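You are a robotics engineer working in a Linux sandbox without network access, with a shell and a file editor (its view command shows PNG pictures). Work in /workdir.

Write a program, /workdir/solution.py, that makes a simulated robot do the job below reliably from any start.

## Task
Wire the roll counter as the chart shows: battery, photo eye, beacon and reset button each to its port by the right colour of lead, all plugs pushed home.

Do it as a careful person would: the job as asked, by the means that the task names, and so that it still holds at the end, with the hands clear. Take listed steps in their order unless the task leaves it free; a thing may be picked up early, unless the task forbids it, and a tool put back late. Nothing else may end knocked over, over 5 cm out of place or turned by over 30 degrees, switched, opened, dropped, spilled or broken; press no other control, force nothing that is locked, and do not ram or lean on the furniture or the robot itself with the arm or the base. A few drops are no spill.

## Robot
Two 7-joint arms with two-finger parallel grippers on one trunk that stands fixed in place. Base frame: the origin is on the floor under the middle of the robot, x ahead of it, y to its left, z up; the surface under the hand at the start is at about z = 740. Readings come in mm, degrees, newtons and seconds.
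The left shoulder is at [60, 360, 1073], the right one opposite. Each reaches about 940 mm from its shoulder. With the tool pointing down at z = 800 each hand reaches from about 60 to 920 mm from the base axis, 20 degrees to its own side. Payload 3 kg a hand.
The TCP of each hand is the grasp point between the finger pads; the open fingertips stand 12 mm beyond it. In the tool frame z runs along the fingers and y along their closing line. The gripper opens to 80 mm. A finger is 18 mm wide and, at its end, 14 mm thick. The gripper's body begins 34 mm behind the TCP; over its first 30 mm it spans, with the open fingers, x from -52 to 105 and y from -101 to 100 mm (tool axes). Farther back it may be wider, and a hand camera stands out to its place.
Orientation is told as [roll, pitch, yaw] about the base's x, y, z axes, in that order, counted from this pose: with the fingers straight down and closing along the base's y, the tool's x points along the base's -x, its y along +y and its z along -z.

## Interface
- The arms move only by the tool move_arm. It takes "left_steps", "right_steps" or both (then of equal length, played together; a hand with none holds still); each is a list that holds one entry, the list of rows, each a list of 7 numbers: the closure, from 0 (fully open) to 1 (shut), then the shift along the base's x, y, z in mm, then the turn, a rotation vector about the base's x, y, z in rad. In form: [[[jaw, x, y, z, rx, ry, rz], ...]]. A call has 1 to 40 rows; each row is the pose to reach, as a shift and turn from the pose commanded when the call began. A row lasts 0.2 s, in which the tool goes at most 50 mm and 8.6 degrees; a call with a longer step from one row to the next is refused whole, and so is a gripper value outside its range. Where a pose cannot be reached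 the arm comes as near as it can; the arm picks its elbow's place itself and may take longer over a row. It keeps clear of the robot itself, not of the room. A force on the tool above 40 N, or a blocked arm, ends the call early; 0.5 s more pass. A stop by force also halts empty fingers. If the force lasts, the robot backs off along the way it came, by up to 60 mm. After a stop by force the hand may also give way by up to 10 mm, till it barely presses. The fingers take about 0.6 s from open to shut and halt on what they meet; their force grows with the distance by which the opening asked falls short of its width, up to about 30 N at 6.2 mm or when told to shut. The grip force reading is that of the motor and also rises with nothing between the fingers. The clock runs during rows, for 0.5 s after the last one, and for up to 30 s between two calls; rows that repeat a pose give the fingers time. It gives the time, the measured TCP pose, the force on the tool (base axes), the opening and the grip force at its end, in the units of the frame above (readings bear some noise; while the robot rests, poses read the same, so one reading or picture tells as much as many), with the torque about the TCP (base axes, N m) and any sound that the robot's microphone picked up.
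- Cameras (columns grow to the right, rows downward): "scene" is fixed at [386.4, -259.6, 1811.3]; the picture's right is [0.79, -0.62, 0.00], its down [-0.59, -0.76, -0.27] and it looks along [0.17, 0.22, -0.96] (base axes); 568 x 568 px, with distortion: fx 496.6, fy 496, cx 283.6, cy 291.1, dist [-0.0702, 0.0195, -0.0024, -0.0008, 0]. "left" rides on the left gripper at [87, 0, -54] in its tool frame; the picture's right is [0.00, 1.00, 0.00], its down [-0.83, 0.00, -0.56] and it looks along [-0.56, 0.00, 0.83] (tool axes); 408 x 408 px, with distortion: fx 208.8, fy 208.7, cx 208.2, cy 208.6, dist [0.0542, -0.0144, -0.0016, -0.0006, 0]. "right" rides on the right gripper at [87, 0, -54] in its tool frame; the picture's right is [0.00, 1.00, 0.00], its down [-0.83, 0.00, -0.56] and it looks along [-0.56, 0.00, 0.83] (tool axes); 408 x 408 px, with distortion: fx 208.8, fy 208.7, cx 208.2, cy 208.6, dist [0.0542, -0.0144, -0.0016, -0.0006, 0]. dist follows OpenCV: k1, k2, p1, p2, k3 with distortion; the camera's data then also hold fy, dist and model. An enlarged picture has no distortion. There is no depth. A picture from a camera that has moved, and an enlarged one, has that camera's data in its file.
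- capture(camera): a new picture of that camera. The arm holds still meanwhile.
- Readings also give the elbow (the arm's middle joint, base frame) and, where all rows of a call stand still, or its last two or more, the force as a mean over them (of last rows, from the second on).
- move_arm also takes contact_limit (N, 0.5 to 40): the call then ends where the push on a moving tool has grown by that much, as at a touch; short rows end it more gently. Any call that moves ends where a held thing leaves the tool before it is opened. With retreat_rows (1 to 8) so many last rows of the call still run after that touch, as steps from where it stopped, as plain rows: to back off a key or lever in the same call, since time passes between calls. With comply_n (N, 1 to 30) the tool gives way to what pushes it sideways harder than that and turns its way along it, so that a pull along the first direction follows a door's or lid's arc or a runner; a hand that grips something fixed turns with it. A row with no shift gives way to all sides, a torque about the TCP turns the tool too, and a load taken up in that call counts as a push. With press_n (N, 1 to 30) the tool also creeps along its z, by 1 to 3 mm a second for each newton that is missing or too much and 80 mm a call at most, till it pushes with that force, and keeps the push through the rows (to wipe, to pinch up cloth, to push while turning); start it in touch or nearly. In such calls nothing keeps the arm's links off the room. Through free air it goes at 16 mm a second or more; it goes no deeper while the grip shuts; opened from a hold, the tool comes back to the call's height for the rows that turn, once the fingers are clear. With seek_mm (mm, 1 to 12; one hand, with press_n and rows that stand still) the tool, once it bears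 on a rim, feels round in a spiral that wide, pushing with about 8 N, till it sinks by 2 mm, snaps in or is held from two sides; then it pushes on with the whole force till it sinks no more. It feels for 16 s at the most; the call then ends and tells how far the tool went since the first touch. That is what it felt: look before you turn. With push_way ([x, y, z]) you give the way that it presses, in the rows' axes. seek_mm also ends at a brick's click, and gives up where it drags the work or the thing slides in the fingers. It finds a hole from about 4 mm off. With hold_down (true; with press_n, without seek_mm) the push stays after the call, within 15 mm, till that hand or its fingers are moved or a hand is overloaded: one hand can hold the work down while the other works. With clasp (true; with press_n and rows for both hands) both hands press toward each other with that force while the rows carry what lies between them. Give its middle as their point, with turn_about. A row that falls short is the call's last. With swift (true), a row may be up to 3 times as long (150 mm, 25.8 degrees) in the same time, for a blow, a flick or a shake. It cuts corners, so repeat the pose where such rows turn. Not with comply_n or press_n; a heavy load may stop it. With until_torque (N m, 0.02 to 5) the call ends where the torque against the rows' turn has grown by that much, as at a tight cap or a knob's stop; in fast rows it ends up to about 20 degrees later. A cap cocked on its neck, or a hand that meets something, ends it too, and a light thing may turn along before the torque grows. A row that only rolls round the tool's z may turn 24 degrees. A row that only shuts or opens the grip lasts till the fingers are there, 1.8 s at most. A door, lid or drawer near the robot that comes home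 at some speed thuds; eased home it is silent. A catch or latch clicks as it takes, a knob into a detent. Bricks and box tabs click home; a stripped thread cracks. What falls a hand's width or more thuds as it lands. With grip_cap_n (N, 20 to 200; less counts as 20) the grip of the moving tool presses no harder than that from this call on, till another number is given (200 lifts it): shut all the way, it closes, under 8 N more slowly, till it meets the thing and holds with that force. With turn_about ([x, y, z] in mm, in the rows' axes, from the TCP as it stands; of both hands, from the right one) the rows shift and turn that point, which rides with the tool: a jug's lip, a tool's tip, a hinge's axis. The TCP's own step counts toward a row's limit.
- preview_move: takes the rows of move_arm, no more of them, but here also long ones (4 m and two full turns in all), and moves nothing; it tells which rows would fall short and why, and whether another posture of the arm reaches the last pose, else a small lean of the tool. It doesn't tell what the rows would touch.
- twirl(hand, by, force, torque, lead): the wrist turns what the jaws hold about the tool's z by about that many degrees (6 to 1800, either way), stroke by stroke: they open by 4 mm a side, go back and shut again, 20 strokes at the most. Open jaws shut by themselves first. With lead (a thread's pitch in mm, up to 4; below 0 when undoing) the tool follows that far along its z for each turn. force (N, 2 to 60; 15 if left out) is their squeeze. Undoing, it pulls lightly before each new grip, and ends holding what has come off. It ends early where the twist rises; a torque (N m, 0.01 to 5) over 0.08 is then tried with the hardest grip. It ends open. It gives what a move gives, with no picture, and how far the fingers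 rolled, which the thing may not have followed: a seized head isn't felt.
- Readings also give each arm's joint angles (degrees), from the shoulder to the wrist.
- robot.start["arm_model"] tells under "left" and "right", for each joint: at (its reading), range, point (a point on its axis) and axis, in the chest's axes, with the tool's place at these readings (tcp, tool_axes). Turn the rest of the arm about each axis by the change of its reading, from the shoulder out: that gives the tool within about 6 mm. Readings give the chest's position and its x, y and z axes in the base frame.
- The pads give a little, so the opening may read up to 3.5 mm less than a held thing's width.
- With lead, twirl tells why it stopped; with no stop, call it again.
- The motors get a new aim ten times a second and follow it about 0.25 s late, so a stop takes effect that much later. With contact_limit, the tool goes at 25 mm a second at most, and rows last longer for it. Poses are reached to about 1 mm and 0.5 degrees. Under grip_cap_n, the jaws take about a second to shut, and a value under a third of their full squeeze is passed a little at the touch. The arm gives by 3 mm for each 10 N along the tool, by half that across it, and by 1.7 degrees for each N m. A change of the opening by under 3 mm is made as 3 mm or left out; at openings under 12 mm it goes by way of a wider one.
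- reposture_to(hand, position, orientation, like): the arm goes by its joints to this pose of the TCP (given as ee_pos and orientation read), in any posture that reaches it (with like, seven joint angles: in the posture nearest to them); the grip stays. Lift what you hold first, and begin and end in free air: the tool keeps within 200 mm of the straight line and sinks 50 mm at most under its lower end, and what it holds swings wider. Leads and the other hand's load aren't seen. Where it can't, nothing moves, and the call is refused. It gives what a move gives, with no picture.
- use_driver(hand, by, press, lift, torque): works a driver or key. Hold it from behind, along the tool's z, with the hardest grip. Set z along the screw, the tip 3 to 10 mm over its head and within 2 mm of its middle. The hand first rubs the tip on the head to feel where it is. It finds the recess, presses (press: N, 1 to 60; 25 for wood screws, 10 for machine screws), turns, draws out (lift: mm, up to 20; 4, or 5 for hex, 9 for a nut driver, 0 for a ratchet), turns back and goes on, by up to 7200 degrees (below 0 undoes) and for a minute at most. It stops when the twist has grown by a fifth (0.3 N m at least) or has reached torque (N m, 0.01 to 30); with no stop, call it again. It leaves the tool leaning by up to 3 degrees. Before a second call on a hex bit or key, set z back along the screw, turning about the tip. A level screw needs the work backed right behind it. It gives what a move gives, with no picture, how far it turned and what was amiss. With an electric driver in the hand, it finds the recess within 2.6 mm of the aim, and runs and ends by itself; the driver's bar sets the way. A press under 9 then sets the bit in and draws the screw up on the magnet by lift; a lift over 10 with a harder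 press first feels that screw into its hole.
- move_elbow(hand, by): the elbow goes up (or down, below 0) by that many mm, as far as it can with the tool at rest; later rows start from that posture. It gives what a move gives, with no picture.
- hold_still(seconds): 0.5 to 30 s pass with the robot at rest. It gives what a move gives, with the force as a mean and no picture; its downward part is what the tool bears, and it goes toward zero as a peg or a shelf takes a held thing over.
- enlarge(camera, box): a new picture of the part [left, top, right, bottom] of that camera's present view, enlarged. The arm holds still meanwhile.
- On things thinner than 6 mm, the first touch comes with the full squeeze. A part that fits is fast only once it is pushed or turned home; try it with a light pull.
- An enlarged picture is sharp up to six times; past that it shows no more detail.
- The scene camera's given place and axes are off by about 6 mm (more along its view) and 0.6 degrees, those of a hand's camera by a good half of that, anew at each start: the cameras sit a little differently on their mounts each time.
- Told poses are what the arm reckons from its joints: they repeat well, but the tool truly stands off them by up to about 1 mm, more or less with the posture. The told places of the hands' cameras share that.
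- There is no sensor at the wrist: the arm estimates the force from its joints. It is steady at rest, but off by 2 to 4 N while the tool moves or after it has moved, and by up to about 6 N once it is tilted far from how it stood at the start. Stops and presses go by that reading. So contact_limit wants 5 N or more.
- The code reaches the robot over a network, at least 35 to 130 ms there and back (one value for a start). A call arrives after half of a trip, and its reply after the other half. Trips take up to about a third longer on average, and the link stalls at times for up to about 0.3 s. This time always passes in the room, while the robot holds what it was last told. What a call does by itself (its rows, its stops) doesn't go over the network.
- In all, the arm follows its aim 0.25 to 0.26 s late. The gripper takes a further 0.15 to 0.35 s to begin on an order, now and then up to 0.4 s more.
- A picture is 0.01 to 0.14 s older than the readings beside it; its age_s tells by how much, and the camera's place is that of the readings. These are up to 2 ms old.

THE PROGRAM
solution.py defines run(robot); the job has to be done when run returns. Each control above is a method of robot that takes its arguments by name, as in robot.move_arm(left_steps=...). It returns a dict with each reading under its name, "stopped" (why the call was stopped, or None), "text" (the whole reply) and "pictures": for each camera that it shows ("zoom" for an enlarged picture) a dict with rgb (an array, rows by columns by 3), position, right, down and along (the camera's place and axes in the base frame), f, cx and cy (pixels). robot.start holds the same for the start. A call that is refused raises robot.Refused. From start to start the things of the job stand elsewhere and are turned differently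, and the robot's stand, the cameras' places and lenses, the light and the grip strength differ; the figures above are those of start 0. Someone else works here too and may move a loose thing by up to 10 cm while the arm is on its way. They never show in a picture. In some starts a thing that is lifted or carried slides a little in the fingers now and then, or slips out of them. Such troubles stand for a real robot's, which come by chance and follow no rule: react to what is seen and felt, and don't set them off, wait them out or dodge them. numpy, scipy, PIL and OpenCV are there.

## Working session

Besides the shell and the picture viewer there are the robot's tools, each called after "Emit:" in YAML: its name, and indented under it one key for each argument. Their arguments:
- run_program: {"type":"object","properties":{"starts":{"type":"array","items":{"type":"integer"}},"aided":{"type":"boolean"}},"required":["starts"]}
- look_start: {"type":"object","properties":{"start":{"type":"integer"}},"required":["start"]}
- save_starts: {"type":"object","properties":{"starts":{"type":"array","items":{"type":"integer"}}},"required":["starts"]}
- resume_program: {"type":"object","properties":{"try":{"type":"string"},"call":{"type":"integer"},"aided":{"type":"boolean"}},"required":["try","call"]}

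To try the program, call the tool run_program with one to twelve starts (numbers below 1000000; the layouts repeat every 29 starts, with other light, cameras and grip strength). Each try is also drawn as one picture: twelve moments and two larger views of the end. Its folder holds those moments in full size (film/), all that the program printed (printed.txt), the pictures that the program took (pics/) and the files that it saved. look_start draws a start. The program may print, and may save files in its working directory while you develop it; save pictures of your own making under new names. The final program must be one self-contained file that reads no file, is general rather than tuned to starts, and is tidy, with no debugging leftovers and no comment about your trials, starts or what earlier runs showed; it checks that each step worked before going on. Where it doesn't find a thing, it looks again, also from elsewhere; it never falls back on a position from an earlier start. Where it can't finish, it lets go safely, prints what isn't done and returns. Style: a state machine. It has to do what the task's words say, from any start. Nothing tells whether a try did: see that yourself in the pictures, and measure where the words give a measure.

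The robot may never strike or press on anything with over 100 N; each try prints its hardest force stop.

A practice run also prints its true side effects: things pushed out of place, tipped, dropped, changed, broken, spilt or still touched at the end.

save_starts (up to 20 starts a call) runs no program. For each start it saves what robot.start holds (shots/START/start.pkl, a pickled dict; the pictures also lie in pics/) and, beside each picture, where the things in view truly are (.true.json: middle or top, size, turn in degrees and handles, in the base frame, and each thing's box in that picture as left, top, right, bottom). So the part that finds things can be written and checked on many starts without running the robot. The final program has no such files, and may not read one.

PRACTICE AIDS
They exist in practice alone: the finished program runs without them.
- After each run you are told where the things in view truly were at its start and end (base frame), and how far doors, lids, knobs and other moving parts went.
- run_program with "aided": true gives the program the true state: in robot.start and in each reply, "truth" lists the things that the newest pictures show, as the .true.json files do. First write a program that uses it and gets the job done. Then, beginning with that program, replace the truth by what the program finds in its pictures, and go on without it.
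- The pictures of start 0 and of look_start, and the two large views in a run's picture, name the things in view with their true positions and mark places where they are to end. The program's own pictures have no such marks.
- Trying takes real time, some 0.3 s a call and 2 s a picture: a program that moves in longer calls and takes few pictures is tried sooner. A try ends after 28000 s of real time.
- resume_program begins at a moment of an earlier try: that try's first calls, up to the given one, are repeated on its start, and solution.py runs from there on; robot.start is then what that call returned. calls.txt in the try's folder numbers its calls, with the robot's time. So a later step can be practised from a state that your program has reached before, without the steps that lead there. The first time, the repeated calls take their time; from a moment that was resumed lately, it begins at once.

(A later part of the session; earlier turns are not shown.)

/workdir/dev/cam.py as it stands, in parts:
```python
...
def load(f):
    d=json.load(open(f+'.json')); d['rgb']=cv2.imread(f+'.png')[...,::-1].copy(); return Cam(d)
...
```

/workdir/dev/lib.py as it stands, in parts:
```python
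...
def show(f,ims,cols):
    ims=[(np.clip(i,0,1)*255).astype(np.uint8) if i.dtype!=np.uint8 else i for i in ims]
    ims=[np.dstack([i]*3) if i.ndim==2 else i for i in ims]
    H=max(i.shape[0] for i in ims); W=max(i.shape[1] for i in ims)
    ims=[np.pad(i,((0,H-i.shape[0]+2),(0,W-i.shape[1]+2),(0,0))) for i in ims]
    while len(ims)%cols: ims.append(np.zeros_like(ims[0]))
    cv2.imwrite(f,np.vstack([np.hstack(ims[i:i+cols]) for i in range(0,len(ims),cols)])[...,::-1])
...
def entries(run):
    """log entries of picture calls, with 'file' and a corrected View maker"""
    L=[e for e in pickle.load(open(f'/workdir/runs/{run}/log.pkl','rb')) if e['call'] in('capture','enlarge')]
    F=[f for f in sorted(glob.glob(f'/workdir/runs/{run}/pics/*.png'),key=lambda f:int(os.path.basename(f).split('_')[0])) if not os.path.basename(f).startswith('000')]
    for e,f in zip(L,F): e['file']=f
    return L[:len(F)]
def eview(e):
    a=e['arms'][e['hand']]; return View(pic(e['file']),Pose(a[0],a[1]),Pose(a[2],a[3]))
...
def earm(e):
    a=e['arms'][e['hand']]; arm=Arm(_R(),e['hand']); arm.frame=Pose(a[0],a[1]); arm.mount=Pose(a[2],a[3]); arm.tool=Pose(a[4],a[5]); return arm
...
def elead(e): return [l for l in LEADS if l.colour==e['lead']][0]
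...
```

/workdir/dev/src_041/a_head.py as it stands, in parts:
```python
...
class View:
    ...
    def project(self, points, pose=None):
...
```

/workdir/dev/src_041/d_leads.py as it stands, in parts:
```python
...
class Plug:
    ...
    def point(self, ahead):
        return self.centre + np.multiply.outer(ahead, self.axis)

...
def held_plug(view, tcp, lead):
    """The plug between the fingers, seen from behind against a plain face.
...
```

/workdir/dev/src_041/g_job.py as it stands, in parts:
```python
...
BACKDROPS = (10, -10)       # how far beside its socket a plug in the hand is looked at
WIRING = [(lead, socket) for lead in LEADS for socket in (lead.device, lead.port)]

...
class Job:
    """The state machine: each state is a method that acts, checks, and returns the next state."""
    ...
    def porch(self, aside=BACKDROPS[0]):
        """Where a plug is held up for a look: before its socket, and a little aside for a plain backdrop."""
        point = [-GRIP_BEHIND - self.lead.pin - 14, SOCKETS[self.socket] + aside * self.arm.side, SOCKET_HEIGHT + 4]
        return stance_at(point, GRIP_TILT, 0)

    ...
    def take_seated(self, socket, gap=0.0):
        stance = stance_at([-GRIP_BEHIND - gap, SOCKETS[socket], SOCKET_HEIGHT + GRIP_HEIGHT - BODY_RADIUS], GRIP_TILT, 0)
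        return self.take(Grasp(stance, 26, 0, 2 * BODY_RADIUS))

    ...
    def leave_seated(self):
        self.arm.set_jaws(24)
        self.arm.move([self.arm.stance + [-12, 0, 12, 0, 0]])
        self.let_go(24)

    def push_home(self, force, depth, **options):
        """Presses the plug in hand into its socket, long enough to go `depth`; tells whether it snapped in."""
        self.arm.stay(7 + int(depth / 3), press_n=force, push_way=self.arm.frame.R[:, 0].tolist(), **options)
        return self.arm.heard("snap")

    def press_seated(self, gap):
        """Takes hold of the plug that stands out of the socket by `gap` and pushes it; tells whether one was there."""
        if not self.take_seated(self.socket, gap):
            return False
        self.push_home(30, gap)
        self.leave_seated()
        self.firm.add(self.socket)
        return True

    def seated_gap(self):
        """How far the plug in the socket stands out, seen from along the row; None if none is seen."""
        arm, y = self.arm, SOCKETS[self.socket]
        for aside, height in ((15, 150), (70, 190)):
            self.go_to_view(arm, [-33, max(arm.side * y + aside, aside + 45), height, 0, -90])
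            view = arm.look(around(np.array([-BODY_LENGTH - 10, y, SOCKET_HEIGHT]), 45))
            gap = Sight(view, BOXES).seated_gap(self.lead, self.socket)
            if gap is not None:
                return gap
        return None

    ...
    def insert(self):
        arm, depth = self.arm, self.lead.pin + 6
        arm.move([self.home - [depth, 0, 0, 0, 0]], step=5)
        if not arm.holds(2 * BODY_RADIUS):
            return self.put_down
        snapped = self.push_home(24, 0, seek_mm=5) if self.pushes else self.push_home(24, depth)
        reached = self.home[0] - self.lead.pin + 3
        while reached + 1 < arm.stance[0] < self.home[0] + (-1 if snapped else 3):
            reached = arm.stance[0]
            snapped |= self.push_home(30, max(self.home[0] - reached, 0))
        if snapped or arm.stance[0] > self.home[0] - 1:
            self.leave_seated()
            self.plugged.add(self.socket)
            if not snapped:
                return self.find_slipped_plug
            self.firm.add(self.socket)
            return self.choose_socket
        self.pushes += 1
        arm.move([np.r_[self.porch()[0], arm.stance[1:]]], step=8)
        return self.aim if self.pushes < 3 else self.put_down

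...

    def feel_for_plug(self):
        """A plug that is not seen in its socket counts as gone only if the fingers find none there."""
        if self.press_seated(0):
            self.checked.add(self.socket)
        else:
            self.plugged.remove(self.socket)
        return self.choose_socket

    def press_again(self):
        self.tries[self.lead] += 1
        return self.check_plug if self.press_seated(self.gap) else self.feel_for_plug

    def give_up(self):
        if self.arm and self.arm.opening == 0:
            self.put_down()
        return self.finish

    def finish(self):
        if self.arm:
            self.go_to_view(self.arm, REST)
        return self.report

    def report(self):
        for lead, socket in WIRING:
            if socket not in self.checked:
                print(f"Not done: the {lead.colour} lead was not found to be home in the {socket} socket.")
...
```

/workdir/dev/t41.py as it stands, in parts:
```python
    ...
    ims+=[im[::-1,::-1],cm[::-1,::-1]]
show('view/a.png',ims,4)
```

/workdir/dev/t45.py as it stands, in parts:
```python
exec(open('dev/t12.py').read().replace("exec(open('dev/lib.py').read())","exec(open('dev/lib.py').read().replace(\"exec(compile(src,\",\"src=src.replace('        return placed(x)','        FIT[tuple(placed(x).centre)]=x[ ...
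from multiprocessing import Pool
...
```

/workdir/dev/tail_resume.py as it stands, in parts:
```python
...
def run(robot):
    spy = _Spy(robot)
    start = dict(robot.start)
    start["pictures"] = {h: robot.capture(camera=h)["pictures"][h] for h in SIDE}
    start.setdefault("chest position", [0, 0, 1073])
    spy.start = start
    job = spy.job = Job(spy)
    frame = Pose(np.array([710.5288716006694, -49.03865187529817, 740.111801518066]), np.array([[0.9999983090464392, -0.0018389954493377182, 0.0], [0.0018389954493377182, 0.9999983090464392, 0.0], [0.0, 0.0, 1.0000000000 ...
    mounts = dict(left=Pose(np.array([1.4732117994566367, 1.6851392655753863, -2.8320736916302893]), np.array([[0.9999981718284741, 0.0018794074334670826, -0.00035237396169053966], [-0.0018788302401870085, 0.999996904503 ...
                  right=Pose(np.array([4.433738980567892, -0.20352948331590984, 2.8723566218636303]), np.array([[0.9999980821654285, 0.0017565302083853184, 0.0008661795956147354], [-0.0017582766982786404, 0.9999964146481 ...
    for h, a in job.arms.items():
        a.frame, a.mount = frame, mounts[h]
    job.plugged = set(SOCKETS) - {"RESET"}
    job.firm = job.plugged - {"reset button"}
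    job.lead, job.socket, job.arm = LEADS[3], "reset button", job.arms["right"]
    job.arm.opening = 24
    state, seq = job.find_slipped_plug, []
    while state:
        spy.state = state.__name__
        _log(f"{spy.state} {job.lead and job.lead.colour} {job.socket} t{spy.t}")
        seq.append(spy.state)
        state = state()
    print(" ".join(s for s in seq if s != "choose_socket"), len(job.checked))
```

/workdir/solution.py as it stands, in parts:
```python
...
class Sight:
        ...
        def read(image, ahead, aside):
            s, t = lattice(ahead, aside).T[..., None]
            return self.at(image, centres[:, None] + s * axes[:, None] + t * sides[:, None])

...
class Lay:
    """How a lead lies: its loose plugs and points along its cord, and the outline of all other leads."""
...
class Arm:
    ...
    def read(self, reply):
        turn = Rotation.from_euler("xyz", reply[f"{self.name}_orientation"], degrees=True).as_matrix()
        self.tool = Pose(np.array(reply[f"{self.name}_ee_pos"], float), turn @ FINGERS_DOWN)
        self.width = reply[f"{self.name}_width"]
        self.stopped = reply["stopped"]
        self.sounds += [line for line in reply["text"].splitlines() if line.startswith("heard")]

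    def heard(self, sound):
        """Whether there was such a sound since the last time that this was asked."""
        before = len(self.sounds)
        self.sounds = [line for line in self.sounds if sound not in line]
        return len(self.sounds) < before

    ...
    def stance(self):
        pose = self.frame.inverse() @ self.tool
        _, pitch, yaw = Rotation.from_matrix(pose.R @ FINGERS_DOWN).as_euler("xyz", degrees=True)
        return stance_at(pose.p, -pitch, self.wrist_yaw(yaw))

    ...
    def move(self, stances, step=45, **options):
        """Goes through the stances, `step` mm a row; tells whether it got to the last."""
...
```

```bash
cd /workdir; cp dev/final_041.py solution.py; cut -c1-190 runs/042_start714501/log.txt | sed -e 's/ J \[[^]]*\]//' | grep -v -E "^ +[0-9]+ (enlarge|capture)" | head -150
```

```text
find_slipped_plug green reset button t0
   2 t390.4 r 13r [ -31.7 -240.2  151.2   -0.    90. ] F [-1.4, 0.2, -0.3] w 80.1 g 0.0  
   3 t391.1 r 1r [ -31.9 -240.1  151.1   -0.    89.8] F [-2.1, 0.0, -0.6] w 80.1 g 0.0  
   6 t392.9 r 2r [ -33.6 -295.3  189.2    0.1   89.9] F [-0.5, 0.6, -0.7] w 80.1 g 0.1  
   7 t393.6 r 1r [ -33.7 -294.9  189.3   -0.    89.8] F [-0.8, 0.6, -0.2] w 80.1 g 0.0  
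   gap green reset button None
feel_for_plug green reset button t393.6
   take [ -24.  -225.    49.6   25.     0. ] open 26 thick 14.0
   9 t398.1 r 16r [ -24.  -224.3   70.3   25.2    0.3] F [-5.3, 0.3, 0.7] w 26.3 g 0.0  
   10 t399.3 r 1r [ -23.6 -226.    53.1   25.    -0.1] F [-4.5, 1.2, -1.8] w 26.3 g 0.0 {'contact_limit': 8} 
   11 t401.5 r 8r [ -24.5 -224.9   50.2   25.    -0.1] F [-3.7, 1.5, -1.3] w 26.3 g 0.1 {'contact_limit': 8} 
   12 t402.8 r 2r [ -24.4 -225.    49.8   25.    -0.1] F [-3.3, 2.0, -1.5] w 12.5 g 41.6  
   13 t404.8 r 7r [ -18.5 -223.9   47.8   24.5    0.2] F [-27.1, 1.2, -0.1] w 12.5 g 41.4 {'press_n': 30} 
   14 t407.2 r 2r [ -19.3 -223.5   47.5   24.4    0.2] F [-5.0, 1.4, -0.9] w 24.4 g 0.0  
   15 t407.9 r 1r [ -21.8 -225.6   61.4   24.8    0.2] F [-3.2, 1.4, -0.4] w 24.4 g 0.1  
   16 t408.9 r 2r [ -22.5 -225.4  150.1   24.7    0.2] F [-4.8, 1.5, -1.9] w 24.4 g 0.0  
choose_socket green reset button t408.9
survey green RESET t408.9
   18 t410.3 r 4r [-109.9 -328.8  249.4    0.4    0.1] F [-1.9, 0.4, -1.6] w 79.3 g 0.0  
   19 t411.0 r 1r [-109.8 -328.8  249.8    0.2   -0. ] F [-1.7, 0.1, -1.6] w 79.3 g 0.0  
pick green RESET t411.0
   23 t415.6 r 11r [ -25.7 -414.1  136.5   25.1  -78.7] F [-3.9, 1.8, -1.0] w 79.3 g 0.0  
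choose_socket green RESET t415.6
survey green RESET t415.6
   26 t419.4 r 12r [-110.5 -329.4  249.9   -0.3    0.5] F [-2.0, -0.7, -0.3] w 79.3 g 0.0  
   27 t420.1 r 1r [-110.3 -329.5  250.1   -0.3    0.3] F [-1.9, -0.5, -0.1] w 79.3 g 0.0  
pick green RESET t420.1
   31 t424.6 r 12r [ -24.8 -413.6  137.7   25.4  -78.6] F [-3.0, 0.4, -0.4] w 79.3 g 0.1  
   take [ -23.5 -415.4   16.6   25.   -78.4] open 32 thick 14.0
   34 t426.9 r 5r [ -23.2 -415.2   36.5   24.8  -78.4] F [-3.1, 0.4, -0.4] w 32.0 g 0.1  
   35 t428.1 r 1r [ -23.5 -415.4   20.    25.1  -78.4] F [-3.7, 2.0, -1.1] w 32.0 g 0.1 {'contact_limit': 8} 
   36 t430.1 r 7r [ -23.7 -415.8   16.7   25.1  -78.4] F [-3.7, 1.6, -0.6] w 32.0 g 0.1 {'contact_limit': 8} 
   37 t431.4 r 2r [ -23.8 -415.9   16.9   24.9  -78.6] F [-3.6, 1.0, -0.3] w 12.5 g 41.9  
carry green RESET t431.4
   38 t437.4 r 27r [-68.3 -32.1  43.5  25.2   0.4] F [-4.4, -0.4, -0.4] w 12.5 g 42.7  
aim green RESET t437.4
   39 t438.4 r 2r [-67.4 -32.8  44.5  24.9  -0.3] F [-4.4, -0.4, -1.0] w 12.5 g 41.8  
   held pitch 0.5 centre [ 9.   2.5 -9.9]
insert green RESET t438.4
   41 t439.6 r 3r [-60.1 -22.2  50.   24.5  -0.1] F [-5.4, -1.7, -1.7] w 12.5 g 42.1  
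   42 t443.9 r 19r [-33.8 -23.7  49.3  23.9  -0.2] F [-24.0, -8.8, 2.8] w 12.5 g 42.0 {'press_n': 24} 
   43 t446.5 r 10r [-22.9 -24.1  49.6  23.8  -0.1] F [-29.7, -8.2, 4.8] w 12.5 g 42.5 {'press_n': 30}  heard: snap
   44 t448.7 r 2r [-22.9 -24.2  49.7  23.8  -0.1] F [-4.3, 1.2, -0.8] w 24.4 g 0.2  
   45 t449.4 r 1r [-26.7 -22.8  61.7  24.2  -0.1] F [-3.2, -0.7, 0.2] w 24.4 g 0.0  
   46 t450.4 r 2r [-27.  -23.1 149.7  24.2   0.1] F [-5.3, 0.5, -0.2] w 24.4 g 0.0  
choose_socket green RESET t450.4
   48 t453.1 r 10r [-149.7 -429.4  279.9    0.3   -0. ] F [-2.8, 0.4, -1.0] w 80.1 g 0.0  
   49 t453.8 r 1r [-149.7 -429.2  280.1    0.2   -0. ] F [-2.4, 0.6, -0.9] w 80.1 g 0.1  
check_plug red battery t453.8
   51 t457.0 l 12r [-33.3 239.8 149.7  -0.  -90. ] F [-0.4, -0.9, 0.4] w 79.8 g 0.0  
   52 t457.7 l 1r [-32.9 240.2 149.8  -0.  -90. ] F [0.3, -0.6, 0.6] w 79.8 g 0.0  
   gap red battery -1.0
choose_socket red battery t457.7
check_plug red 12 V t457.7
   55 t460.0 l 5r [-33.3  59.7 149.8  -0.  -90. ] F [1.3, -0.9, -0.3] w 79.8 g 0.1  
   56 t460.8 l 1r [-33.2  60.1 149.7  -0.  -90. ] F [1.4, -0.4, -0.1] w 79.8 g 0.0  
   gap red 12 V -0.75
choose_socket red 12 V t460.8
check_plug yellow photo eye t460.8
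   59 t463.3 l 3r [-32.6 157.3 150.8  -0.  -90. ] F [1.2, -1.1, -0.3] w 79.8 g 0.0  
   60 t464.8 l 1r [-32.7 157.2 150.7  -0.  -90. ] F [1.2, -1.1, -0.2] w 79.8 g 0.1  
   gap yellow photo eye -0.75
choose_socket yellow photo eye t464.8
check_plug yellow SENSOR t464.8
   63 t466.7 l 3r [-33.1  61.3 149.3  -0.1 -89.9] F [0.7, -0.5, -0.1] w 79.8 g 0.0  
   64 t467.4 l 1r [-33.8  60.2 149.2  -0.  -90. ] F [1.7, -1.9, -0.7] w 79.8 g 0.1  
   gap yellow SENSOR -0.75
choose_socket yellow SENSOR t467.4
   67 t471.3 l 13r [-149.6  430.2  281.3    0.1    0.1] F [1.6, -1.1, 1.4] w 79.8 g 0.0  
   68 t472.0 l 1r [-149.4  430.   280.9   -0.    -0. ] F [0.8, -0.9, 1.1] w 79.8 g 0.0  
check_plug blue beacon t472.0
   70 t475.6 r 15r [ -33.3 -158.   149.7   -0.2   90.1] F [-0.7, -1.4, 0.4] w 80.1 g 0.1  
   71 t476.4 r 1r [ -33.3 -158.4  149.8   -0.1   90. ] F [-0.5, -1.2, 0.5] w 80.1 g 0.1  
   gap blue beacon 2.5
choose_socket blue beacon t476.4
check_plug blue LAMP t476.4
   74 t478.7 r 5r [-32.6 -59.8 150.5  -0.2  90. ] F [-1.7, -0.2, -0.1] w 80.1 g 0.1  
   75 t479.4 r 1r [-32.6 -60.  150.4  -0.1  90. ] F [-1.7, -0.4, -0.1] w 80.1 g 0.0  
   gap blue LAMP 2.0
choose_socket blue LAMP t479.4
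check_plug green reset button t479.4
   78 t482.0 r 6r [ -33.6 -240.6  150.3   -0.    90.1] F [-1.9, -1.2, -1.4] w 80.1 g 0.1  
   79 t482.8 r 1r [ -33.6 -240.3  150.1   -0.    90.1] F [-1.9, -1.4, -1.5] w 80.1 g 0.0  
   82 t484.5 r 2r [ -32.5 -293.9  190.2    0.3   90.2] F [-3.5, 0.8, -0.1] w 80.1 g 0.0  
   83 t485.3 r 1r [ -32.6 -294.6  190.     0.3   90.1] F [-3.0, -0.2, 0.7] w 80.1 g 0.1  
   gap green reset button None
feel_for_plug green reset button t485.3
   take [ -24.  -225.    49.6   25.     0. ] open 26 thick 14.0
   85 t490.4 r 16r [ -23.5 -224.3   70.3   24.7   -0.1] F [-3.8, 0.2, -1.0] w 26.3 g 0.0  
   86 t491.6 r 1r [ -24.3 -226.4   53.    25.3   -0. ] F [-3.9, 1.3, -0.9] w 26.3 g 0.0 {'contact_limit': 8} 
   87 t493.8 r 8r [ -23.9 -223.8   49.9   24.8   -0. ] F [-4.1, -1.4, -1.0] w 26.3 g 0.0 {'contact_limit': 8} 
   88 t495.3 r 2r [ -23.9 -223.8   49.9   24.8   -0. ] F [-4.1, -1.3, -0.9] w 0.0 g 30.8  
   89 t496.7 r 2r [ -23.9 -223.8   49.9   24.8   -0. ] F [-4.2, -1.3, -1.0] w 26.0 g 0.1  
   90 t497.8 r 3r [ -24.2 -224.6  149.3   24.7    0.1] F [-3.9, 1.1, -2.5] w 26.0 g 0.1  
choose_socket green reset button t497.8
survey green reset button t497.8
   92 t499.7 r 4r [-110.1 -329.   250.1    0.1   -0.2] F [-2.7, -2.2, -0.8] w 80.1 g 0.1  
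   93 t500.5 r 1r [-110.1 -329.   250.     0.1   -0.2] F [-2.9, -2.3, -0.9] w 80.1 g 0.1  
shift_lead green reset button t500.5
   take [-105.  -169.    15.2   15.    -5. ] open 40 thick 5.0
   97 t505.7 r 9r [-104.5 -169.3   35.8   15.1   -4.8] F [-2.6, 0.8, -1.7] w 40.0 g 0.1  
   98 t506.9 r 1r [-105.1 -169.3   18.3   15.1   -4.9] F [-0.9, 0.1, -1.8] w 40.0 g 0.1 {'contact_limit': 8} 
   99 t508.9 r 7r [-105.3 -169.6   15.5   15.1   -4.8] F [-0.7, 0.0, -0.9] w 40.0 g 0.1 {'contact_limit': 8} 
   100 t510.4 r 2r [-105.2 -169.5   15.4   15.1   -5.3] F [-0.8, -0.2, -0.7] w 2.6 g 42.2  
   101 t514.1 r 5r [-154.7 -194.    30.4   14.5   -4.8] F [-1.0, 0.1, -0.7] w 2.6 g 41.8 {'contact_limit': 15} 
   102 t515.2 r 1r [-155.2 -193.3   16.5   15.2   -4.8] F [-1.0, -0.3, 0.3] w 2.6 g 41.5 {'contact_limit': 8} 
   103 t516.6 r 2r [-155.2 -193.3   16.5   15.2   -4.8] F [-1.1, -0.1, 0.4] w 39.5 g 0.0  
   104 t517.8 r 3r [-155.6 -194.1  149.7   15.1   -4.8] F [-2.5, -1.1, -1.4] w 39.5 g 0.1  
choose_socket green reset button t517.8
survey green reset button t517.8
   106 t519.2 r 4r [-110.2 -329.4  251.    -0.    -0.1] F [-1.1, -0.1, -1.4] w 79.6 g 0.0  
   107 t519.9 r 1r [-110.2 -329.5  250.5   -0.    -0.3] F [-1.4, -0.7, -0.7] w 79.6 g 0.0  
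pick green reset button t519.9
   111 t524.0 r 4r [-110.9 -206.6  136.5   25.1    1.3] F [-2.8, -0.4, 0.1] w 79.6 g 0.1  
   take [-111.7 -205.2   16.6   25.     1.2] open 32 thick 14.0
   114 t526.5 r 5r [-112.1 -205.9   37.3   25.2    1.3] F [-3.1, -0.1, -1.3] w 32.0 g 0.1  
   115 t528.5 r 1r [-111.6 -203.4   20.2   24.8    1.1] F [-2.8, 1.0, 0.5] w 32.0 g 0.1 {'contact_limit': 8} 
   116 t531.1 r 9r [-111.5 -205.9   16.7   25.1    1.1] F [-4.4, 0.0, 0.5] w 32.0 g 0.0 {'contact_limit': 8} 
   117 t532.4 r 2r [-111.5 -205.6   16.6   25.1    1.2] F [-4.4, 1.0, 0.2] w 12.7 g 41.7  
carry green reset button t532.4
   118 t534.6 r 8r [ -68.2 -234.6   44.5   24.9   -0. ] F [-4.0, -0.8, 0.9] w 12.7 g 41.9  
aim green reset button t534.6
   119 t535.5 r 2r [ -67.6 -235.5   43.1   24.8   -0.1] F [-4.2, -0.5, 1.4] w 12.7 g 42.3  
   held pitch -1.5 centre [  9.    2.2 -10.2]
insert green reset button t535.5
   121 t536.8 r 3r [ -60.4 -225.    50.6   26.3    0.2] F [-3.8, 0.1, -0.2] w 12.7 g 41.7  
   122 t541.1 r 19r [ -31.  -226.3   49.2   26.2   -0. ] F [-17.7, -4.3, 0.7] w 12.7 g 42.5 {'press_n': 24} 
   123 t543.5 r 9r [ -23.1 -226.1   49.4   26.    -0. ] F [-29.1, -4.9, 3.2] w 12.7 g 42.4 {'press_n': 30}  heard: snap
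   124 t545.6 r 2r [ -23.1 -226.2   49.5   26.    -0. ] F [-4.1, 0.1, 0.4] w 23.9 g 0.1  
   125 t546.4 r 1r [ -27.  -224.4   61.9   26.3   -0.1] F [-3.0, -1.0, -1.3] w 23.9 g 0.0  
   126 t547.4 r 2r [ -27.6 -225.   149.5   26.3   -0.1] F [-5.0, -1.4, -1.6] w 23.9 g 0.0  
choose_socket green reset button t547.4
   128 t549.4 r 7r [-149.3 -429.8  280.3    0.3    0.1] F [-2.2, -1.3, 0.7] w 80.1 g 0.1  
   129 t550.1 r 1r [-149.3 -429.6  281.4    0.2   -0. ] F [-2.2, -1.8, 1.0] w 80.1 g 0.1  
check_plug red battery t550.1
   131 t553.2 l 12r [-33.1 240.2 149.2   0.1 -90.1] F [-0.8, 0.4, 0.6] w 79.8 g 0.1  
   132 t554.0 l 1r [-33.2 240.1 149.3   0.2 -89.9] F [-0.9, 0.3, 1.0] w 79.8 g 0.0  
   gap red battery -1.0
choose_socket red battery t554.0
check_plug red 12 V t554.0
   135 t556.9 l 5r [-32.4  61.1 150.1  -0.  -90. ] F [0.4, -0.8, 1.6] w 79.8 g 0.1  
   136 t558.4 l 1r [-32.8  59.8 150.2  -0.1 -90. ] F [0.8, -0.6, 2.3] w 79.8 g 0.2  
   gap red 12 V -0.75
choose_socket red 12 V t558.4
check_plug yellow photo eye t558.4
   139 t560.1 l 3r [-33.6 157.5 150.2   0.1 -90.1] F [1.9, -0.5, 1.1] w 79.8 g 0.0  
   140 t560.9 l 1r [-33.1 157.9 150.2  -0.  -90. ] F [1.6, -0.4, 1.2] w 79.8 g 0.1  
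   gap yellow photo eye -0.75
choose_socket yellow photo eye t560.9
check_plug yellow SENSOR t560.9
```

```bash
cd /workdir; python3 - <<'E'
p='src/g_job.py'
s=open(p).read()
old=s[s.index('    def press_seated(self, gap):'):s.index('    def seated_gap(self):')]
s=s.replace(old,'''    def draw_back(self):
        self.arm.move([np.r_[self.porch()[0], self.arm.stance[1:]]], step=8)

''')
s=s.replace('''        self.pushes += 1
        arm.move([np.r_[self.porch()[0], arm.stance[1:]]], step=8)
''','''        self.pushes += 1
        self.draw_back()
''')
old=s[s.index('    def feel_for_plug(self):'):s.index('    def give_up(self):')]
s=s.replace(old,'''    def feel_for_plug(self):
        """A plug that is not seen counts as home only if the fingers find it and it snaps in again after a tug."""
        self.plugged.remove(self.socket)
        if not self.take_seated(self.socket):
            return self.choose_socket
        self.arm.move([self.arm.stance - [TUG, 0, 0, 0, 0]], step=2)
        self.arm.heard("pop")
        if not self.push_home(30, TUG):
            self.draw_back()
            return self.put_down
        self.leave_seated()
        for sockets in (self.plugged, self.firm, self.checked):
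            sockets.add(self.socket)
        return self.choose_socket

    def press_again(self):
        self.tries[self.lead] += 1
        if not self.take_seated(self.socket, self.gap):
            return self.feel_for_plug
        self.push_home(30, self.gap)
        self.leave_seated()
        self.firm.add(self.socket)
        return self.check_plug

''')
s=s.replace('''WIRING = [''','''TUG = 7.0                   # draws a plug off its catch, but not out of its socket
WIRING = [''',1)
open(p,'w').write(s)
E
diff -u dev/src_041/g_job.py src/g_job.py
python3 - <<'E'
s=open('/workdir/dev/tail_resume.py').read()
s=s.replace('    job.arm.opening = 24\n','    job.arm.opening = 24\n    job.lay = Lay(job.lead, [], np.zeros((0, 3)), np.zeros((0, 3)))\n')
open('/workdir/dev/tail_resume.py','w').write(s)
open('/workdir/dev/tail_blind.py','w').write('''

# ---- temporary: the picture check sees nothing
Job.seated_gap = lambda self: None
''')
E
./build.sh dev; cat dev/tail_resume.py >> solution.py; python3 -m py_compile solution.py
```

```text
--- dev/src_041/g_job.py	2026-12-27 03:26:49.601470303 +0000
+++ src/g_job.py	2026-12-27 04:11:45.492661728 +0000
@@ -9,6 +9,7 @@
 ASIDE = ([440, 380, 340, 0, -25], [480, 240, 340, 10, 0], [400, 470, 340, 10, -10])     # while the row is unknown
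 LEVEL = 3.5                 # a plug in the hand that is pitched by less counts as level
 BACKDROPS = (10, -10)       # how far beside its socket a plug in the hand is looked at
+TUG = 7.0                   # draws a plug off its catch, but not out of its socket
 WIRING = [(lead, socket) for lead in LEADS for socket in (lead.device, lead.port)]
 
 
@@ -150,14 +151,8 @@
         self.arm.stay(7 + int(depth / 3), press_n=force, push_way=self.arm.frame.R[:, 0].tolist(), **options)
         return self.arm.heard("snap")
 
-    def press_seated(self, gap):
-        """Takes hold of the plug that stands out of the socket by `gap` and pushes it; tells whether one was there."""
-        if not self.take_seated(self.socket, gap):
-            return False
-        self.push_home(30, gap)
-        self.leave_seated()
-        self.firm.add(self.socket)
-        return True
+    def draw_back(self):
+        self.arm.move([np.r_[self.porch()[0], self.arm.stance[1:]]], step=8)
 
     def seated_gap(self):
         """How far the plug in the socket stands out, seen from along the row; None if none is seen."""
@@ -333,7 +328,7 @@
             self.firm.add(self.socket)
             return self.choose_socket
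         self.pushes += 1
-        arm.move([np.r_[self.porch()[0], arm.stance[1:]]], step=8)
+        self.draw_back()
         return self.aim if self.pushes < 3 else self.put_down
 
     def put_down(self):
@@ -364,16 +359,28 @@
         return self.choose_socket
 
     def feel_for_plug(self):
-        """A plug that is not seen in its socket counts as gone only if the fingers find none there."""
-        if self.press_seated(0):
-            self.checked.add(self.socket)
-        else:
-            self.plugged.remove(self.socket)
+        """A plug that is not seen counts as home only if the fingers find it and it snaps in again after a tug."""
+        self.plugged.remove(self.socket)
+        if not self.take_seated(self.socket):
+            return self.choose_socket
+        self.arm.move([self.arm.stance - [TUG, 0, 0, 0, 0]], step=2)
+        self.arm.heard("pop")
+        if not self.push_home(30, TUG):
+            self.draw_back()
+            return self.put_down
+        self.leave_seated()
+        for sockets in (self.plugged, self.firm, self.checked):
+            sockets.add(self.socket)
         return self.choose_socket
 
     def press_again(self):
         self.tries[self.lead] += 1
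-        return self.check_plug if self.press_seated(self.gap) else self.feel_for_plug
+        if not self.take_seated(self.socket, self.gap):
+            return self.feel_for_plug
+        self.push_home(30, self.gap)
+        self.leave_seated()
+        self.firm.add(self.socket)
+        return self.check_plug
 
     def give_up(self):
         if self.arm and self.arm.opening == 0:
1449 solution.py
```

Emit:
resume_program:
  try: "040_start714501"
  call: 263

```text
start 714501: the program ran to its end; ended at 1326 s after 587 calls; force stops 0; side effects: none; picture: runs/043_start714501/film.png
truly, at the start (base frame, mm): blue lead middle [622.0, -494.0, 743.0]; blue plug middle [739.0, -476.0, 747.0], turned -92.0 degrees; blue plug middle [737.0, -520.0, 747.0], turned -92.0 degrees; red lead middle [572.0, 238.0, 743.0]; red plug middle [673.0, 295.0, 747.0], turned -71.0 degrees; red plug middle [687.0, 253.0, 747.0], turned -71.0 degrees; green lead middle [806.0, -314.0, 743.0]; green plug middle [925.0, -284.0, 747.0], turned -116.0 degrees; green plug middle [905.0, -324.0, 747.0], turned -116.0 degrees; yellow lead middle [623.0, 452.0, 743.0]; yellow plug middle [733.0, 410.0, 747.0], turned -121.0 degrees; yellow plug middle [710.0, 373.0, 747.0], turned -121.0 degrees
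truly, at the end (base frame, mm): blue lead middle [611.0, -87.0, 769.0]; blue plug middle [697.0, -193.0, 780.0], turned -91.0 degrees; blue plug middle [697.0, 18.0, 780.0], turned -90.0 degrees; red lead middle [614.0, 73.0, 761.0]; red plug middle [695.0, -27.0, 780.0], turned -90.0 degrees; red plug middle [695.0, 175.0, 780.0], turned -90.0 degrees; green lead middle [616.0, -175.0, 781.0]; green plug middle [705.0, -72.0, 780.0], turned -90.0 degrees; green plug middle [705.0, -275.0, 780.0], turned -90.0 degrees; yellow lead middle [612.0, -13.0, 766.0]; yellow plug middle [697.0, -117.0, 780.0], turned -90.0 degrees; yellow plug middle [697.0, 93.0, 780.0], turned -89.0 degrees
find_slipped_plug feel_for_plug put_down survey pick carry aim insert aim insert find_slipped_plug feel_for_plug survey pick carry aim insert survey shift_lead lay_out_afresh unplug carry aim insert survey shift_lead lay_out_afresh unplug carry aim insert survey pick carry aim insert aim insert find_slipped_plug feel_for_plug survey shift_lead survey shift_lead lay_out_afresh unplug carry aim insert survey shift_lead survey pick carry aim insert aim insert aim insert find_slipped_plug feel_for_plug survey shift_lead survey lay_out_afresh unplug carry aim insert survey shift_lead survey pick carry aim insert aim insert aim insert find_slipped_plug feel_for_plug survey shift_lead survey lay_out_afresh unplug carry aim insert survey shift_lead survey pick carry aim insert check_plug check_plug check_plug check_plug check_plug check_plug check_plug check_plug finish report 8
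```

```bash
cd /workdir; cut -c1-230 runs/043_start714501/log.txt | sed -e 's/ J \[[^]]*\]//' | awk '/^(aim|insert|find_slipped|feel_for|put_down)/{p=1} /^(survey|choose|shift|lay_out|unplug|carry|pick|check)/{p=0; if ($1!="choose_socket") print} p' | grep -v -E "^ +[0-9]+ (enlarge|capture)" | head -170
```

```text
find_slipped_plug green reset button t0
   2 t390.4 r 13r [ -32.2 -240.5  150.8   -0.    90. ] F [-1.6, 0.0, -0.7] w 80.1 g 0.0  
   3 t391.1 r 1r [ -32.4 -240.3  150.9    0.1   89.9] F [-2.0, 0.2, -0.5] w 80.1 g 0.1  
   6 t393.0 r 2r [ -33.4 -294.7  189.1    0.2   90. ] F [-0.9, -0.5, -0.1] w 80.1 g 0.1  
   7 t393.8 r 1r [ -33.3 -294.9  189.7    0.1   89.9] F [-1.4, -0.2, 0.5] w 80.1 g 0.0  
   gap green reset button None
feel_for_plug green reset button t393.8
   take [ -24.  -225.    49.6   25.     0. ] open 26 thick 14.0
   9 t398.3 r 16r [ -23.6 -225.    70.2   24.9    0.3] F [-4.9, -0.5, -0.7] w 26.3 g 0.0  
   10 t399.5 r 1r [ -23.9 -224.8   53.1   25.    -0.2] F [-3.6, 1.0, -1.6] w 26.3 g 0.1 {'contact_limit': 8} 
   11 t401.5 r 7r [ -23.9 -224.9   50.1   25.    -0.2] F [-3.6, 1.2, -1.2] w 26.3 g 0.1 {'contact_limit': 8} 
   12 t402.8 r 2r [ -23.8 -225.    49.7   25.    -0.2] F [-3.1, 1.6, -1.3] w 12.2 g 41.8  
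   13 t404.2 r 4r [ -30.9 -225.    49.3   25.    -0.2] F [-3.1, 1.7, -1.3] w 12.2 g 41.9  
   14 t406.5 r 9r [ -18.1 -224.2   48.    24.5   -0.1] F [-30.2, -1.9, 0.2] w 12.5 g 42.2 {'press_n': 30} 
   15 t408.5 r 7r [ -59.6 -225.4   50.3   25.    -0.2] F [-2.7, -0.1, -0.9] w 12.5 g 41.7  
put_down green reset button t408.5
   16 t409.4 r 2r [ -59.7 -225.4   50.1   25.    -0.2] F [-2.8, 0.0, -0.9] w 12.5 g 42.5  
   17 t419.0 r 13r [ -27.9 -338.9   36.    25.5    0.2] F [-2.2, 1.2, 8.1] w 12.5 g 41.9 {'contact_limit': 15} 
   18 t421.6 r 2r [ -27.7 -338.5   37.6   25.8    0.3] F [-4.1, 1.0, -0.9] w 26.5 g 0.0  
   19 t422.7 r 3r [ -30.4 -339.8  143.    25.     0.3] F [-2.8, -0.9, -0.3] w 26.5 g 0.1  
survey green reset button t422.7
pick green reset button t424.9
carry green reset button t436.4
aim green reset button t445.6
   35 t446.6 r 2r [ -67.8 -236.1   44.    25.1    0.1] F [-3.6, 1.5, -0.8] w 12.5 g 41.8  
   held pitch 10.1 centre [ 9.   2.3 -8.9]
   37 t447.6 r 2r [ -68.  -214.6   44.5   24.9   -0. ] F [-4.4, 0.4, -2.8] w 12.5 g 42.2  
   held pitch 12.3 centre [ 9.   1.6 -8.5]
insert green reset button t447.6
   39 t448.8 r 3r [ -58.8 -225.5   42.5   23.5   -0. ] F [-3.7, 0.8, -2.1] w 12.5 g 41.6  
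   40 t453.2 r 19r [ -47.2 -225.1   39.8   22.9   -0. ] F [-23.8, -1.3, -3.0] w 12.5 g 41.3 {'press_n': 24} 
   41 t456.7 r 15r [ -46.1 -225.    38.    22.8   -0.1] F [-29.9, -1.9, -4.2] w 12.5 g 41.5 {'press_n': 30} 
   42 t460.1 r 14r [ -46.  -224.9   38.1   22.8   -0.1] F [-29.5, -1.7, -4.1] w 12.5 g 42.3 {'press_n': 30} 
   43 t461.2 r 3r [ -58.9 -224.8   42.6   23.3   -0. ] F [-1.5, -0.6, -1.5] w 12.5 g 42.2  
aim green reset button t461.2
   44 t462.2 r 2r [ -68.2 -235.5   43.8   24.7   -0. ] F [-2.5, -0.1, -1.6] w 12.5 g 42.1  
   held pitch -1.1 centre [  9.    2.2 -13.1]
   46 t463.2 r 2r [ -67.8 -215.    44.5   25.1   -0.2] F [-3.4, 1.1, -2.0] w 12.5 g 42.2  
   held pitch -0.7 centre [  9.    2.5 -13.2]
insert green reset button t463.2
   48 t464.6 r 4r [ -60.1 -225.3   52.4   25.8   -0.1] F [-3.3, 1.9, -1.5] w 12.5 g 42.0  
   49 t483.0 r 7r [ -45.5 -228.4   56.8   26.1    0.6] F [-11.4, 3.2, 0.0] w 12.5 g 42.3 {'press_n': 24, 'seek_mm': 5}  the right tool went since the first touch: [0.3, -3.3, 4.5]
   50 t486.4 r 14r [ -16.  -229.5   54.8   25.7    0.2] F [-25.1, -1.7, -1.7] w 13.0 g 41.5 {'press_n': 30} 
   51 t488.1 r 2r [ -15.6 -230.    54.5   25.7    0.2] F [-4.6, 0.2, -0.5] w 23.9 g 0.0  
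   52 t489.0 r 1r [ -22.3 -229.9   69.    25.9    0.2] F [-4.0, 0.4, -0.3] w 23.9 g 0.1  
   53 t489.9 r 2r [ -22.2 -229.9  149.8   25.8    0.2] F [-3.4, 0.3, -1.5] w 23.9 g 0.0  
find_slipped_plug green reset button t489.9
   55 t493.1 r 13r [ -32.9 -239.7  150.7    0.1   90. ] F [-3.3, -1.5, -0.1] w 79.8 g 0.2  
   56 t493.9 r 1r [ -32.5 -239.4  150.3    0.1   90. ] F [-3.0, -1.7, -0.2] w 79.8 g 0.1  
   59 t495.7 r 2r [ -33.3 -294.6  189.6    0.2   90. ] F [-2.6, -0.2, -0.1] w 79.8 g 0.1  
   60 t496.4 r 1r [ -32.7 -295.9  189.9    0.1   90. ] F [-3.1, -0.9, 0.1] w 79.8 g 0.1  
   gap green reset button None
feel_for_plug green reset button t496.4
   take [ -24.  -225.    49.6   25.     0. ] open 26 thick 14.0
   62 t500.9 r 16r [ -24.1 -224.6   69.8   25.    -0. ] F [-3.2, 0.7, 0.5] w 26.0 g 0.1  
   63 t502.1 r 1r [ -24.3 -224.9   53.2   24.9   -0. ] F [-3.2, 0.3, -0.1] w 26.0 g 0.1 {'contact_limit': 8} 
   64 t504.3 r 8r [ -24.  -225.1   49.4   24.9   -0.4] F [-3.5, -0.2, -0.7] w 26.0 g 0.1 {'contact_limit': 8} 
   65 t505.8 r 2r [ -26.9 -224.6   48.4   24.7   -0.3] F [-11.8, 0.1, -1.2] w 0.0 g 32.2  
   66 t507.6 r 2r [ -27.1 -224.7   48.3   24.6   -0.3] F [-3.8, -0.1, -1.2] w 26.0 g 0.0  
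   67 t508.8 r 3r [ -25.  -225.5  151.    25.    -0. ] F [-1.9, -0.6, -1.8] w 26.0 g 0.0  
survey green reset button t508.8
pick green reset button t524.7
carry green reset button t537.6
aim green reset button t546.5
   98 t547.5 r 2r [ -67.5 -234.3   44.4   25.     0.1] F [-4.4, -1.8, -1.5] w 12.5 g 41.8  
   held pitch 0.2 centre [  9.    1.9 -10.4]
insert green reset button t547.5
   100 t548.7 r 3r [ -60.2 -226.    50.1   25.     0.2] F [-4.0, 0.0, -0.7] w 12.5 g 42.1  
   101 t553.1 r 19r [ -23.8 -226.9   49.9   24.7   -0.1] F [-14.1, -4.5, 0.5] w 12.5 g 42.1 {'press_n': 24}  heard: snap
   102 t555.1 r 2r [ -23.8 -226.9   50.    24.7   -0.2] F [-4.0, -0.5, -1.1] w 24.4 g 0.0  
   103 t555.8 r 1r [ -32.5 -225.1   62.3   24.9   -0.2] F [-5.0, 0.1, -2.5] w 24.4 g 0.0  
   104 t556.9 r 2r [ -33.3 -224.6  149.9   24.9   -0.2] F [-4.4, 2.1, -0.9] w 24.4 g 0.1  
survey green RESET t556.9
shift_lead green RESET t574.2
lay_out_afresh green RESET t574.2
unplug green RESET t574.2
carry green reset button t585.5
aim green reset button t595.0
   130 t596.2 r 2r [ -66.9 -234.5   44.6   25.1   -0.1] F [-2.7, 0.1, -2.0] w 12.5 g 42.1  
   held pitch 0.6 centre [  9.    2.  -11.2]
insert green reset button t596.2
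   132 t597.5 r 3r [ -61.1 -225.9   51.1   24.7   -0. ] F [-3.4, 0.3, -2.4] w 12.5 g 42.1  
   133 t601.8 r 19r [ -23.2 -226.6   50.5   24.2   -0.2] F [-16.4, -3.0, 2.0] w 12.5 g 42.1 {'press_n': 24}  heard: snap
   134 t603.4 r 2r [ -23.3 -226.6   50.6   24.1   -0.3] F [-3.9, 0.5, 0.2] w 24.4 g 0.2  
   135 t604.3 r 1r [ -31.5 -225.2   62.8   24.5    0.1] F [-3.8, 0.9, -1.7] w 24.4 g 0.2  
   136 t605.2 r 2r [ -31.7 -225.9  149.2   24.4    0.1] F [-4.5, 1.2, -2.0] w 24.4 g 0.1  
survey green RESET t605.2
shift_lead green RESET t621.4
lay_out_afresh green RESET t621.4
unplug green RESET t621.4
carry green reset button t632.4
aim green reset button t641.9
   162 t642.9 r 2r [ -68.  -235.3   43.6   25.2   -0.2] F [-4.1, 0.5, -0.5] w 12.5 g 41.7  
   held pitch 1.0 centre [ 9.   2.2 -9.9]
insert green reset button t642.9
   164 t644.1 r 3r [ -60.2 -225.3   50.8   24.2   -0.1] F [-2.9, 1.0, -0.5] w 12.5 g 42.3  
   165 t648.5 r 19r [ -26.6 -226.6   49.6   23.6   -0.1] F [-17.4, -3.8, 1.2] w 12.5 g 42.6 {'press_n': 24} 
   166 t650.4 r 7r [ -23.7 -226.5   50.    23.3   -0.1] F [-31.4, -5.2, 3.9] w 12.5 g 41.6 {'press_n': 30}  heard: snap
   167 t652.6 r 2r [ -23.8 -226.5   50.1   23.3   -0. ] F [-2.8, 0.6, -0.5] w 24.4 g 0.1  
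   168 t653.4 r 1r [ -26.9 -225.4   62.3   24.2    0.3] F [-1.8, 0.4, -1.0] w 24.4 g 0.1  
   169 t654.3 r 2r [ -27.  -225.2  150.2   24.1    0.4] F [-2.3, -1.1, -1.4] w 24.4 g 0.1  
survey green RESET t654.3
pick green RESET t656.5
carry green RESET t669.6
aim green RESET t674.4
   184 t675.3 r 2r [-68.2 -32.4  43.9  24.8   0.1] F [-3.4, 0.5, -2.2] w 12.5 g 41.6  
   held pitch 12.8 centre [ 9.   2.3 -7.4]
   186 t676.3 r 2r [-67.7 -12.1  43.9  25.1   0.1] F [-3.3, 0.7, 0.9] w 12.5 g 42.6  
   held pitch 9.5 centre [ 9.  -0.7 -7.1]
insert green RESET t676.3
   188 t678.2 r 6r [-58.4 -22.   48.5  15.5  -0.1] F [-1.3, -1.2, 1.3] w 12.5 g 42.1  
   189 t682.5 r 19r [-48.4 -22.7  45.3  14.9  -0.1] F [-23.8, -3.8, 0.8] w 12.5 g 42.1 {'press_n': 24} 
   190 t686.1 r 15r [-47.5 -22.6  42.5  14.4  -0. ] F [-30.3, -3.9, -2.9] w 12.5 g 41.9 {'press_n': 30} 
   191 t687.2 r 3r [-57.5 -22.7  48.7  15.5  -0.1] F [-1.7, 0.1, -1.6] w 12.5 g 41.7  
aim green RESET t687.2
   192 t688.4 r 3r [-67.9 -32.9  44.   25.   -0. ] F [-2.7, -0.8, -1.5] w 12.5 g 42.5  
   held pitch -2.0 centre [  9.    2.2 -13.1]
   194 t689.4 r 2r [-67.9 -12.6  43.7  25.   -0. ] F [-3.4, 0.6, -1.7] w 12.5 g 42.0  
   held pitch 11.6 centre [ 9.  -0.8 -6.5]
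insert green RESET t689.4
   196 t690.8 r 4r [-60.4 -21.8  52.5  26.9  -0.1] F [-5.0, 0.7, -2.7] w 12.5 g 42.1  
   197 t709.2 r 7r [-44.7 -19.5  57.6  26.9   0.1] F [-12.1, 2.3, -2.1] w 12.7 g 42.3 {'press_n': 24, 'seek_mm': 5}  the right tool went since the first touch: [1.0, 2.4, 5.0]
   198 t712.3 r 13r [-26.4 -19.7  60.3  27.5  -0.1] F [-17.3, -0.4, 4.2] w 13.0 g 42.0 {'press_n': 30} 
   199 t714.3 r 7r [-14.8 -19.7  57.5  27.2  -0.1] F [-20.8, -1.0, 0.6] w 13.0 g 42.2 {'press_n': 30} 
   200 t716.6 r 2r [-15.1 -19.9  57.7  27.2  -0.1] F [-4.6, 0.4, -1.3] w 23.9 g 0.1  
   201 t717.3 r 1r [-21.8 -20.7  70.8  27.2  -0.1] F [-3.3, 0.0, -2.1] w 23.9 g 0.1  
   202 t718.3 r 2r [-21.9 -20.5 149.1  27.1  -0. ] F [-3.4, 0.8, -2.1] w 23.9 g 0.0  
find_slipped_plug green RESET t718.3
   204 t721.5 r 13r [-33.  -60.3 150.3  -0.2  90.2] F [-1.7, -2.9, -1.4] w 80.1 g 0.1  
   205 t722.2 r 1r [-32.9 -60.  150.4  -0.2  90. ] F [-1.6, -2.8, -1.2] w 80.1 g 0.1  
   208 t723.9 r 2r [ -33.3 -114.5  190.     0.2   90. ] F [-2.4, -1.2, -0.1] w 80.1 g 0.2  
   209 t724.6 r 1r [ -33.1 -115.2  190.1    0.1   90. ] F [-2.5, -1.3, 0.0] w 80.1 g 0.1  
   gap green RESET None
feel_for_plug green RESET t724.6
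   take [-24.  -22.5  49.6  25.    0. ] open 26 thick 14.0
   211 t729.1 r 16r [-23.9 -22.5  70.7  25.   -0.1] F [-5.2, 1.2, -0.4] w 25.7 g 0.0  
   212 t730.4 r 1r [-23.7 -22.1  52.2  24.8  -0. ] F [-4.4, 0.8, -0.7] w 25.7 g 0.1 {'contact_limit': 8} 
   213 t732.1 r 6r [-23.3 -22.5  50.1  25.2  -0.1] F [-4.3, 0.8, -0.7] w 25.7 g 0.1 {'contact_limit': 8} 
   214 t733.5 r 2r [-23.8 -23.   50.   25.2  -0.1] F [-4.3, 0.8, -0.8] w 0.0 g 32.8  
   215 t734.8 r 2r [-23.8 -23.   50.   25.2  -0.1] F [-4.2, 0.9, -0.9] w 26.0 g 0.0  
   216 t736.0 r 3r [-24.2 -23.1 149.9  25.1   0.1] F [-3.1, 1.0, -1.3] w 26.0 g 0.1  
survey green RESET t736.0
shift_lead green RESET t747.6
survey green RESET t769.4
shift_lead green RESET t785.2
lay_out_afresh green RESET t785.2
unplug green RESET t785.2
carry green reset button t795.6
aim green reset button t805.1
   265 t806.1 r 2r [ -67.9 -234.9   43.3   25.    -0. ] F [-3.7, 0.9, -3.2] w 12.5 g 42.0  
   held pitch 0.6 centre [  9.    2.5 -10.4]
insert green reset button t806.1
   267 t807.3 r 3r [ -60.2 -225.5   51.    24.6    0.1] F [-5.4, 1.4, -2.1] w 12.5 g 42.0  
   268 t811.6 r 19r [ -23.  -226.8   50.3   23.7   -0.3] F [-24.9, -1.7, 1.7] w 12.5 g 42.0 {'press_n': 24}  heard: snap
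   269 t813.6 r 2r [ -23.  -226.7   50.2   23.7   -0.3] F [-3.7, 2.7, -2.0] w 24.4 g 0.0  
   270 t814.7 r 1r [ -28.3 -225.3   62.9   24.4    0.2] F [-4.2, 1.4, -2.3] w 24.4 g 0.1  
   271 t815.7 r 2r [ -28.2 -225.8  149.6   24.4    0.1] F [-3.5, 0.9, -1.5] w 24.4 g 0.2  
survey green RESET t815.7
shift_lead green RESET t817.9
survey green RESET t837.8
pick green RESET t840.3
carry green RESET t852.6
aim green RESET t857.0
   300 t857.9 r 2r [-68.  -32.6  44.3  24.9   0.2] F [-3.0, 0.9, -1.6] w 12.7 g 41.8  
   held pitch -11.6 centre [  9.    1.9 -14.7]
   302 t859.0 r 2r [-67.8 -12.4  44.2  25.2  -0.5] F [-3.5, 0.9, -0.7] w 12.7 g 42.0  
   held pitch 9.8 centre [ 9.  -0.8 -7. ]
insert green RESET t859.0
   304 t860.8 r 6r [-59.2 -22.4  47.4  15.2   0.2] F [-3.6, 1.0, -0.5] w 12.7 g 41.8  
   305 t865.1 r 19r [-46.9 -22.2  46.4  14.9  -0. ] F [-24.6, -3.8, -0.1] w 12.7 g 41.8 {'press_n': 24} 
```

```bash
cd /workdir; ls runs/043_start714501/pics | wc -l; python3 - <<'E'
exec(open('dev/lib.py').read())
run='043_start714501'
L=[e for e in pickle.load(open(f'runs/{run}/log.pkl','rb')) if e['call'] in('capture','enlarge')]
F=sorted(glob.glob(f'runs/{run}/pics/*.png'),key=lambda f:int(os.path.basename(f).split('_')[0]))
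print(len(L),len(F),[os.path.basename(f) for f in F[:8]],[ (e['n'],e['call']) for e in L[:6]])
F=F[len(F)-len(L):]
ims=[]
for e,f in zip(L,F):
    e['file']=f
    if e['state']=='aim':
        v=eview(e); a=earm(e); t=a.stance[:3]; p=held_plug(v,t,elead(e))
        im=(v.rgb*255).astype(np.uint8).copy()
        for c,r in ((p.point(-15),5),(p.point(15),7)):
            ang=np.radians(np.linspace(-80,80,9)); pts=v.project(c+r*np.c_[0*ang,np.sin(ang),np.cos(ang)])
            for q in pts: cv2.circle(im,tuple(q.astype(int).tolist()),3,(255,0,255),-1)
        im=cv2.resize(im[::-1,::-1].copy(),(260,260),interpolation=cv2.INTER_AREA)
        cv2.putText(im,f"{e['n']} p{p.pitch:.1f} z{(p.centre-t)[2]:.1f}",(4,16),0,.5,(255,255,0),1); ims.append(im)
show('view/a.png',ims,6)
print(len(ims))
E
```

```text
238Traceback (most recent call last):
  File "<stdin>", line 3, in <module>
FileNotFoundError: [Errno 2] No such file or directory: 'runs/043_start714501/log.pkl'
```

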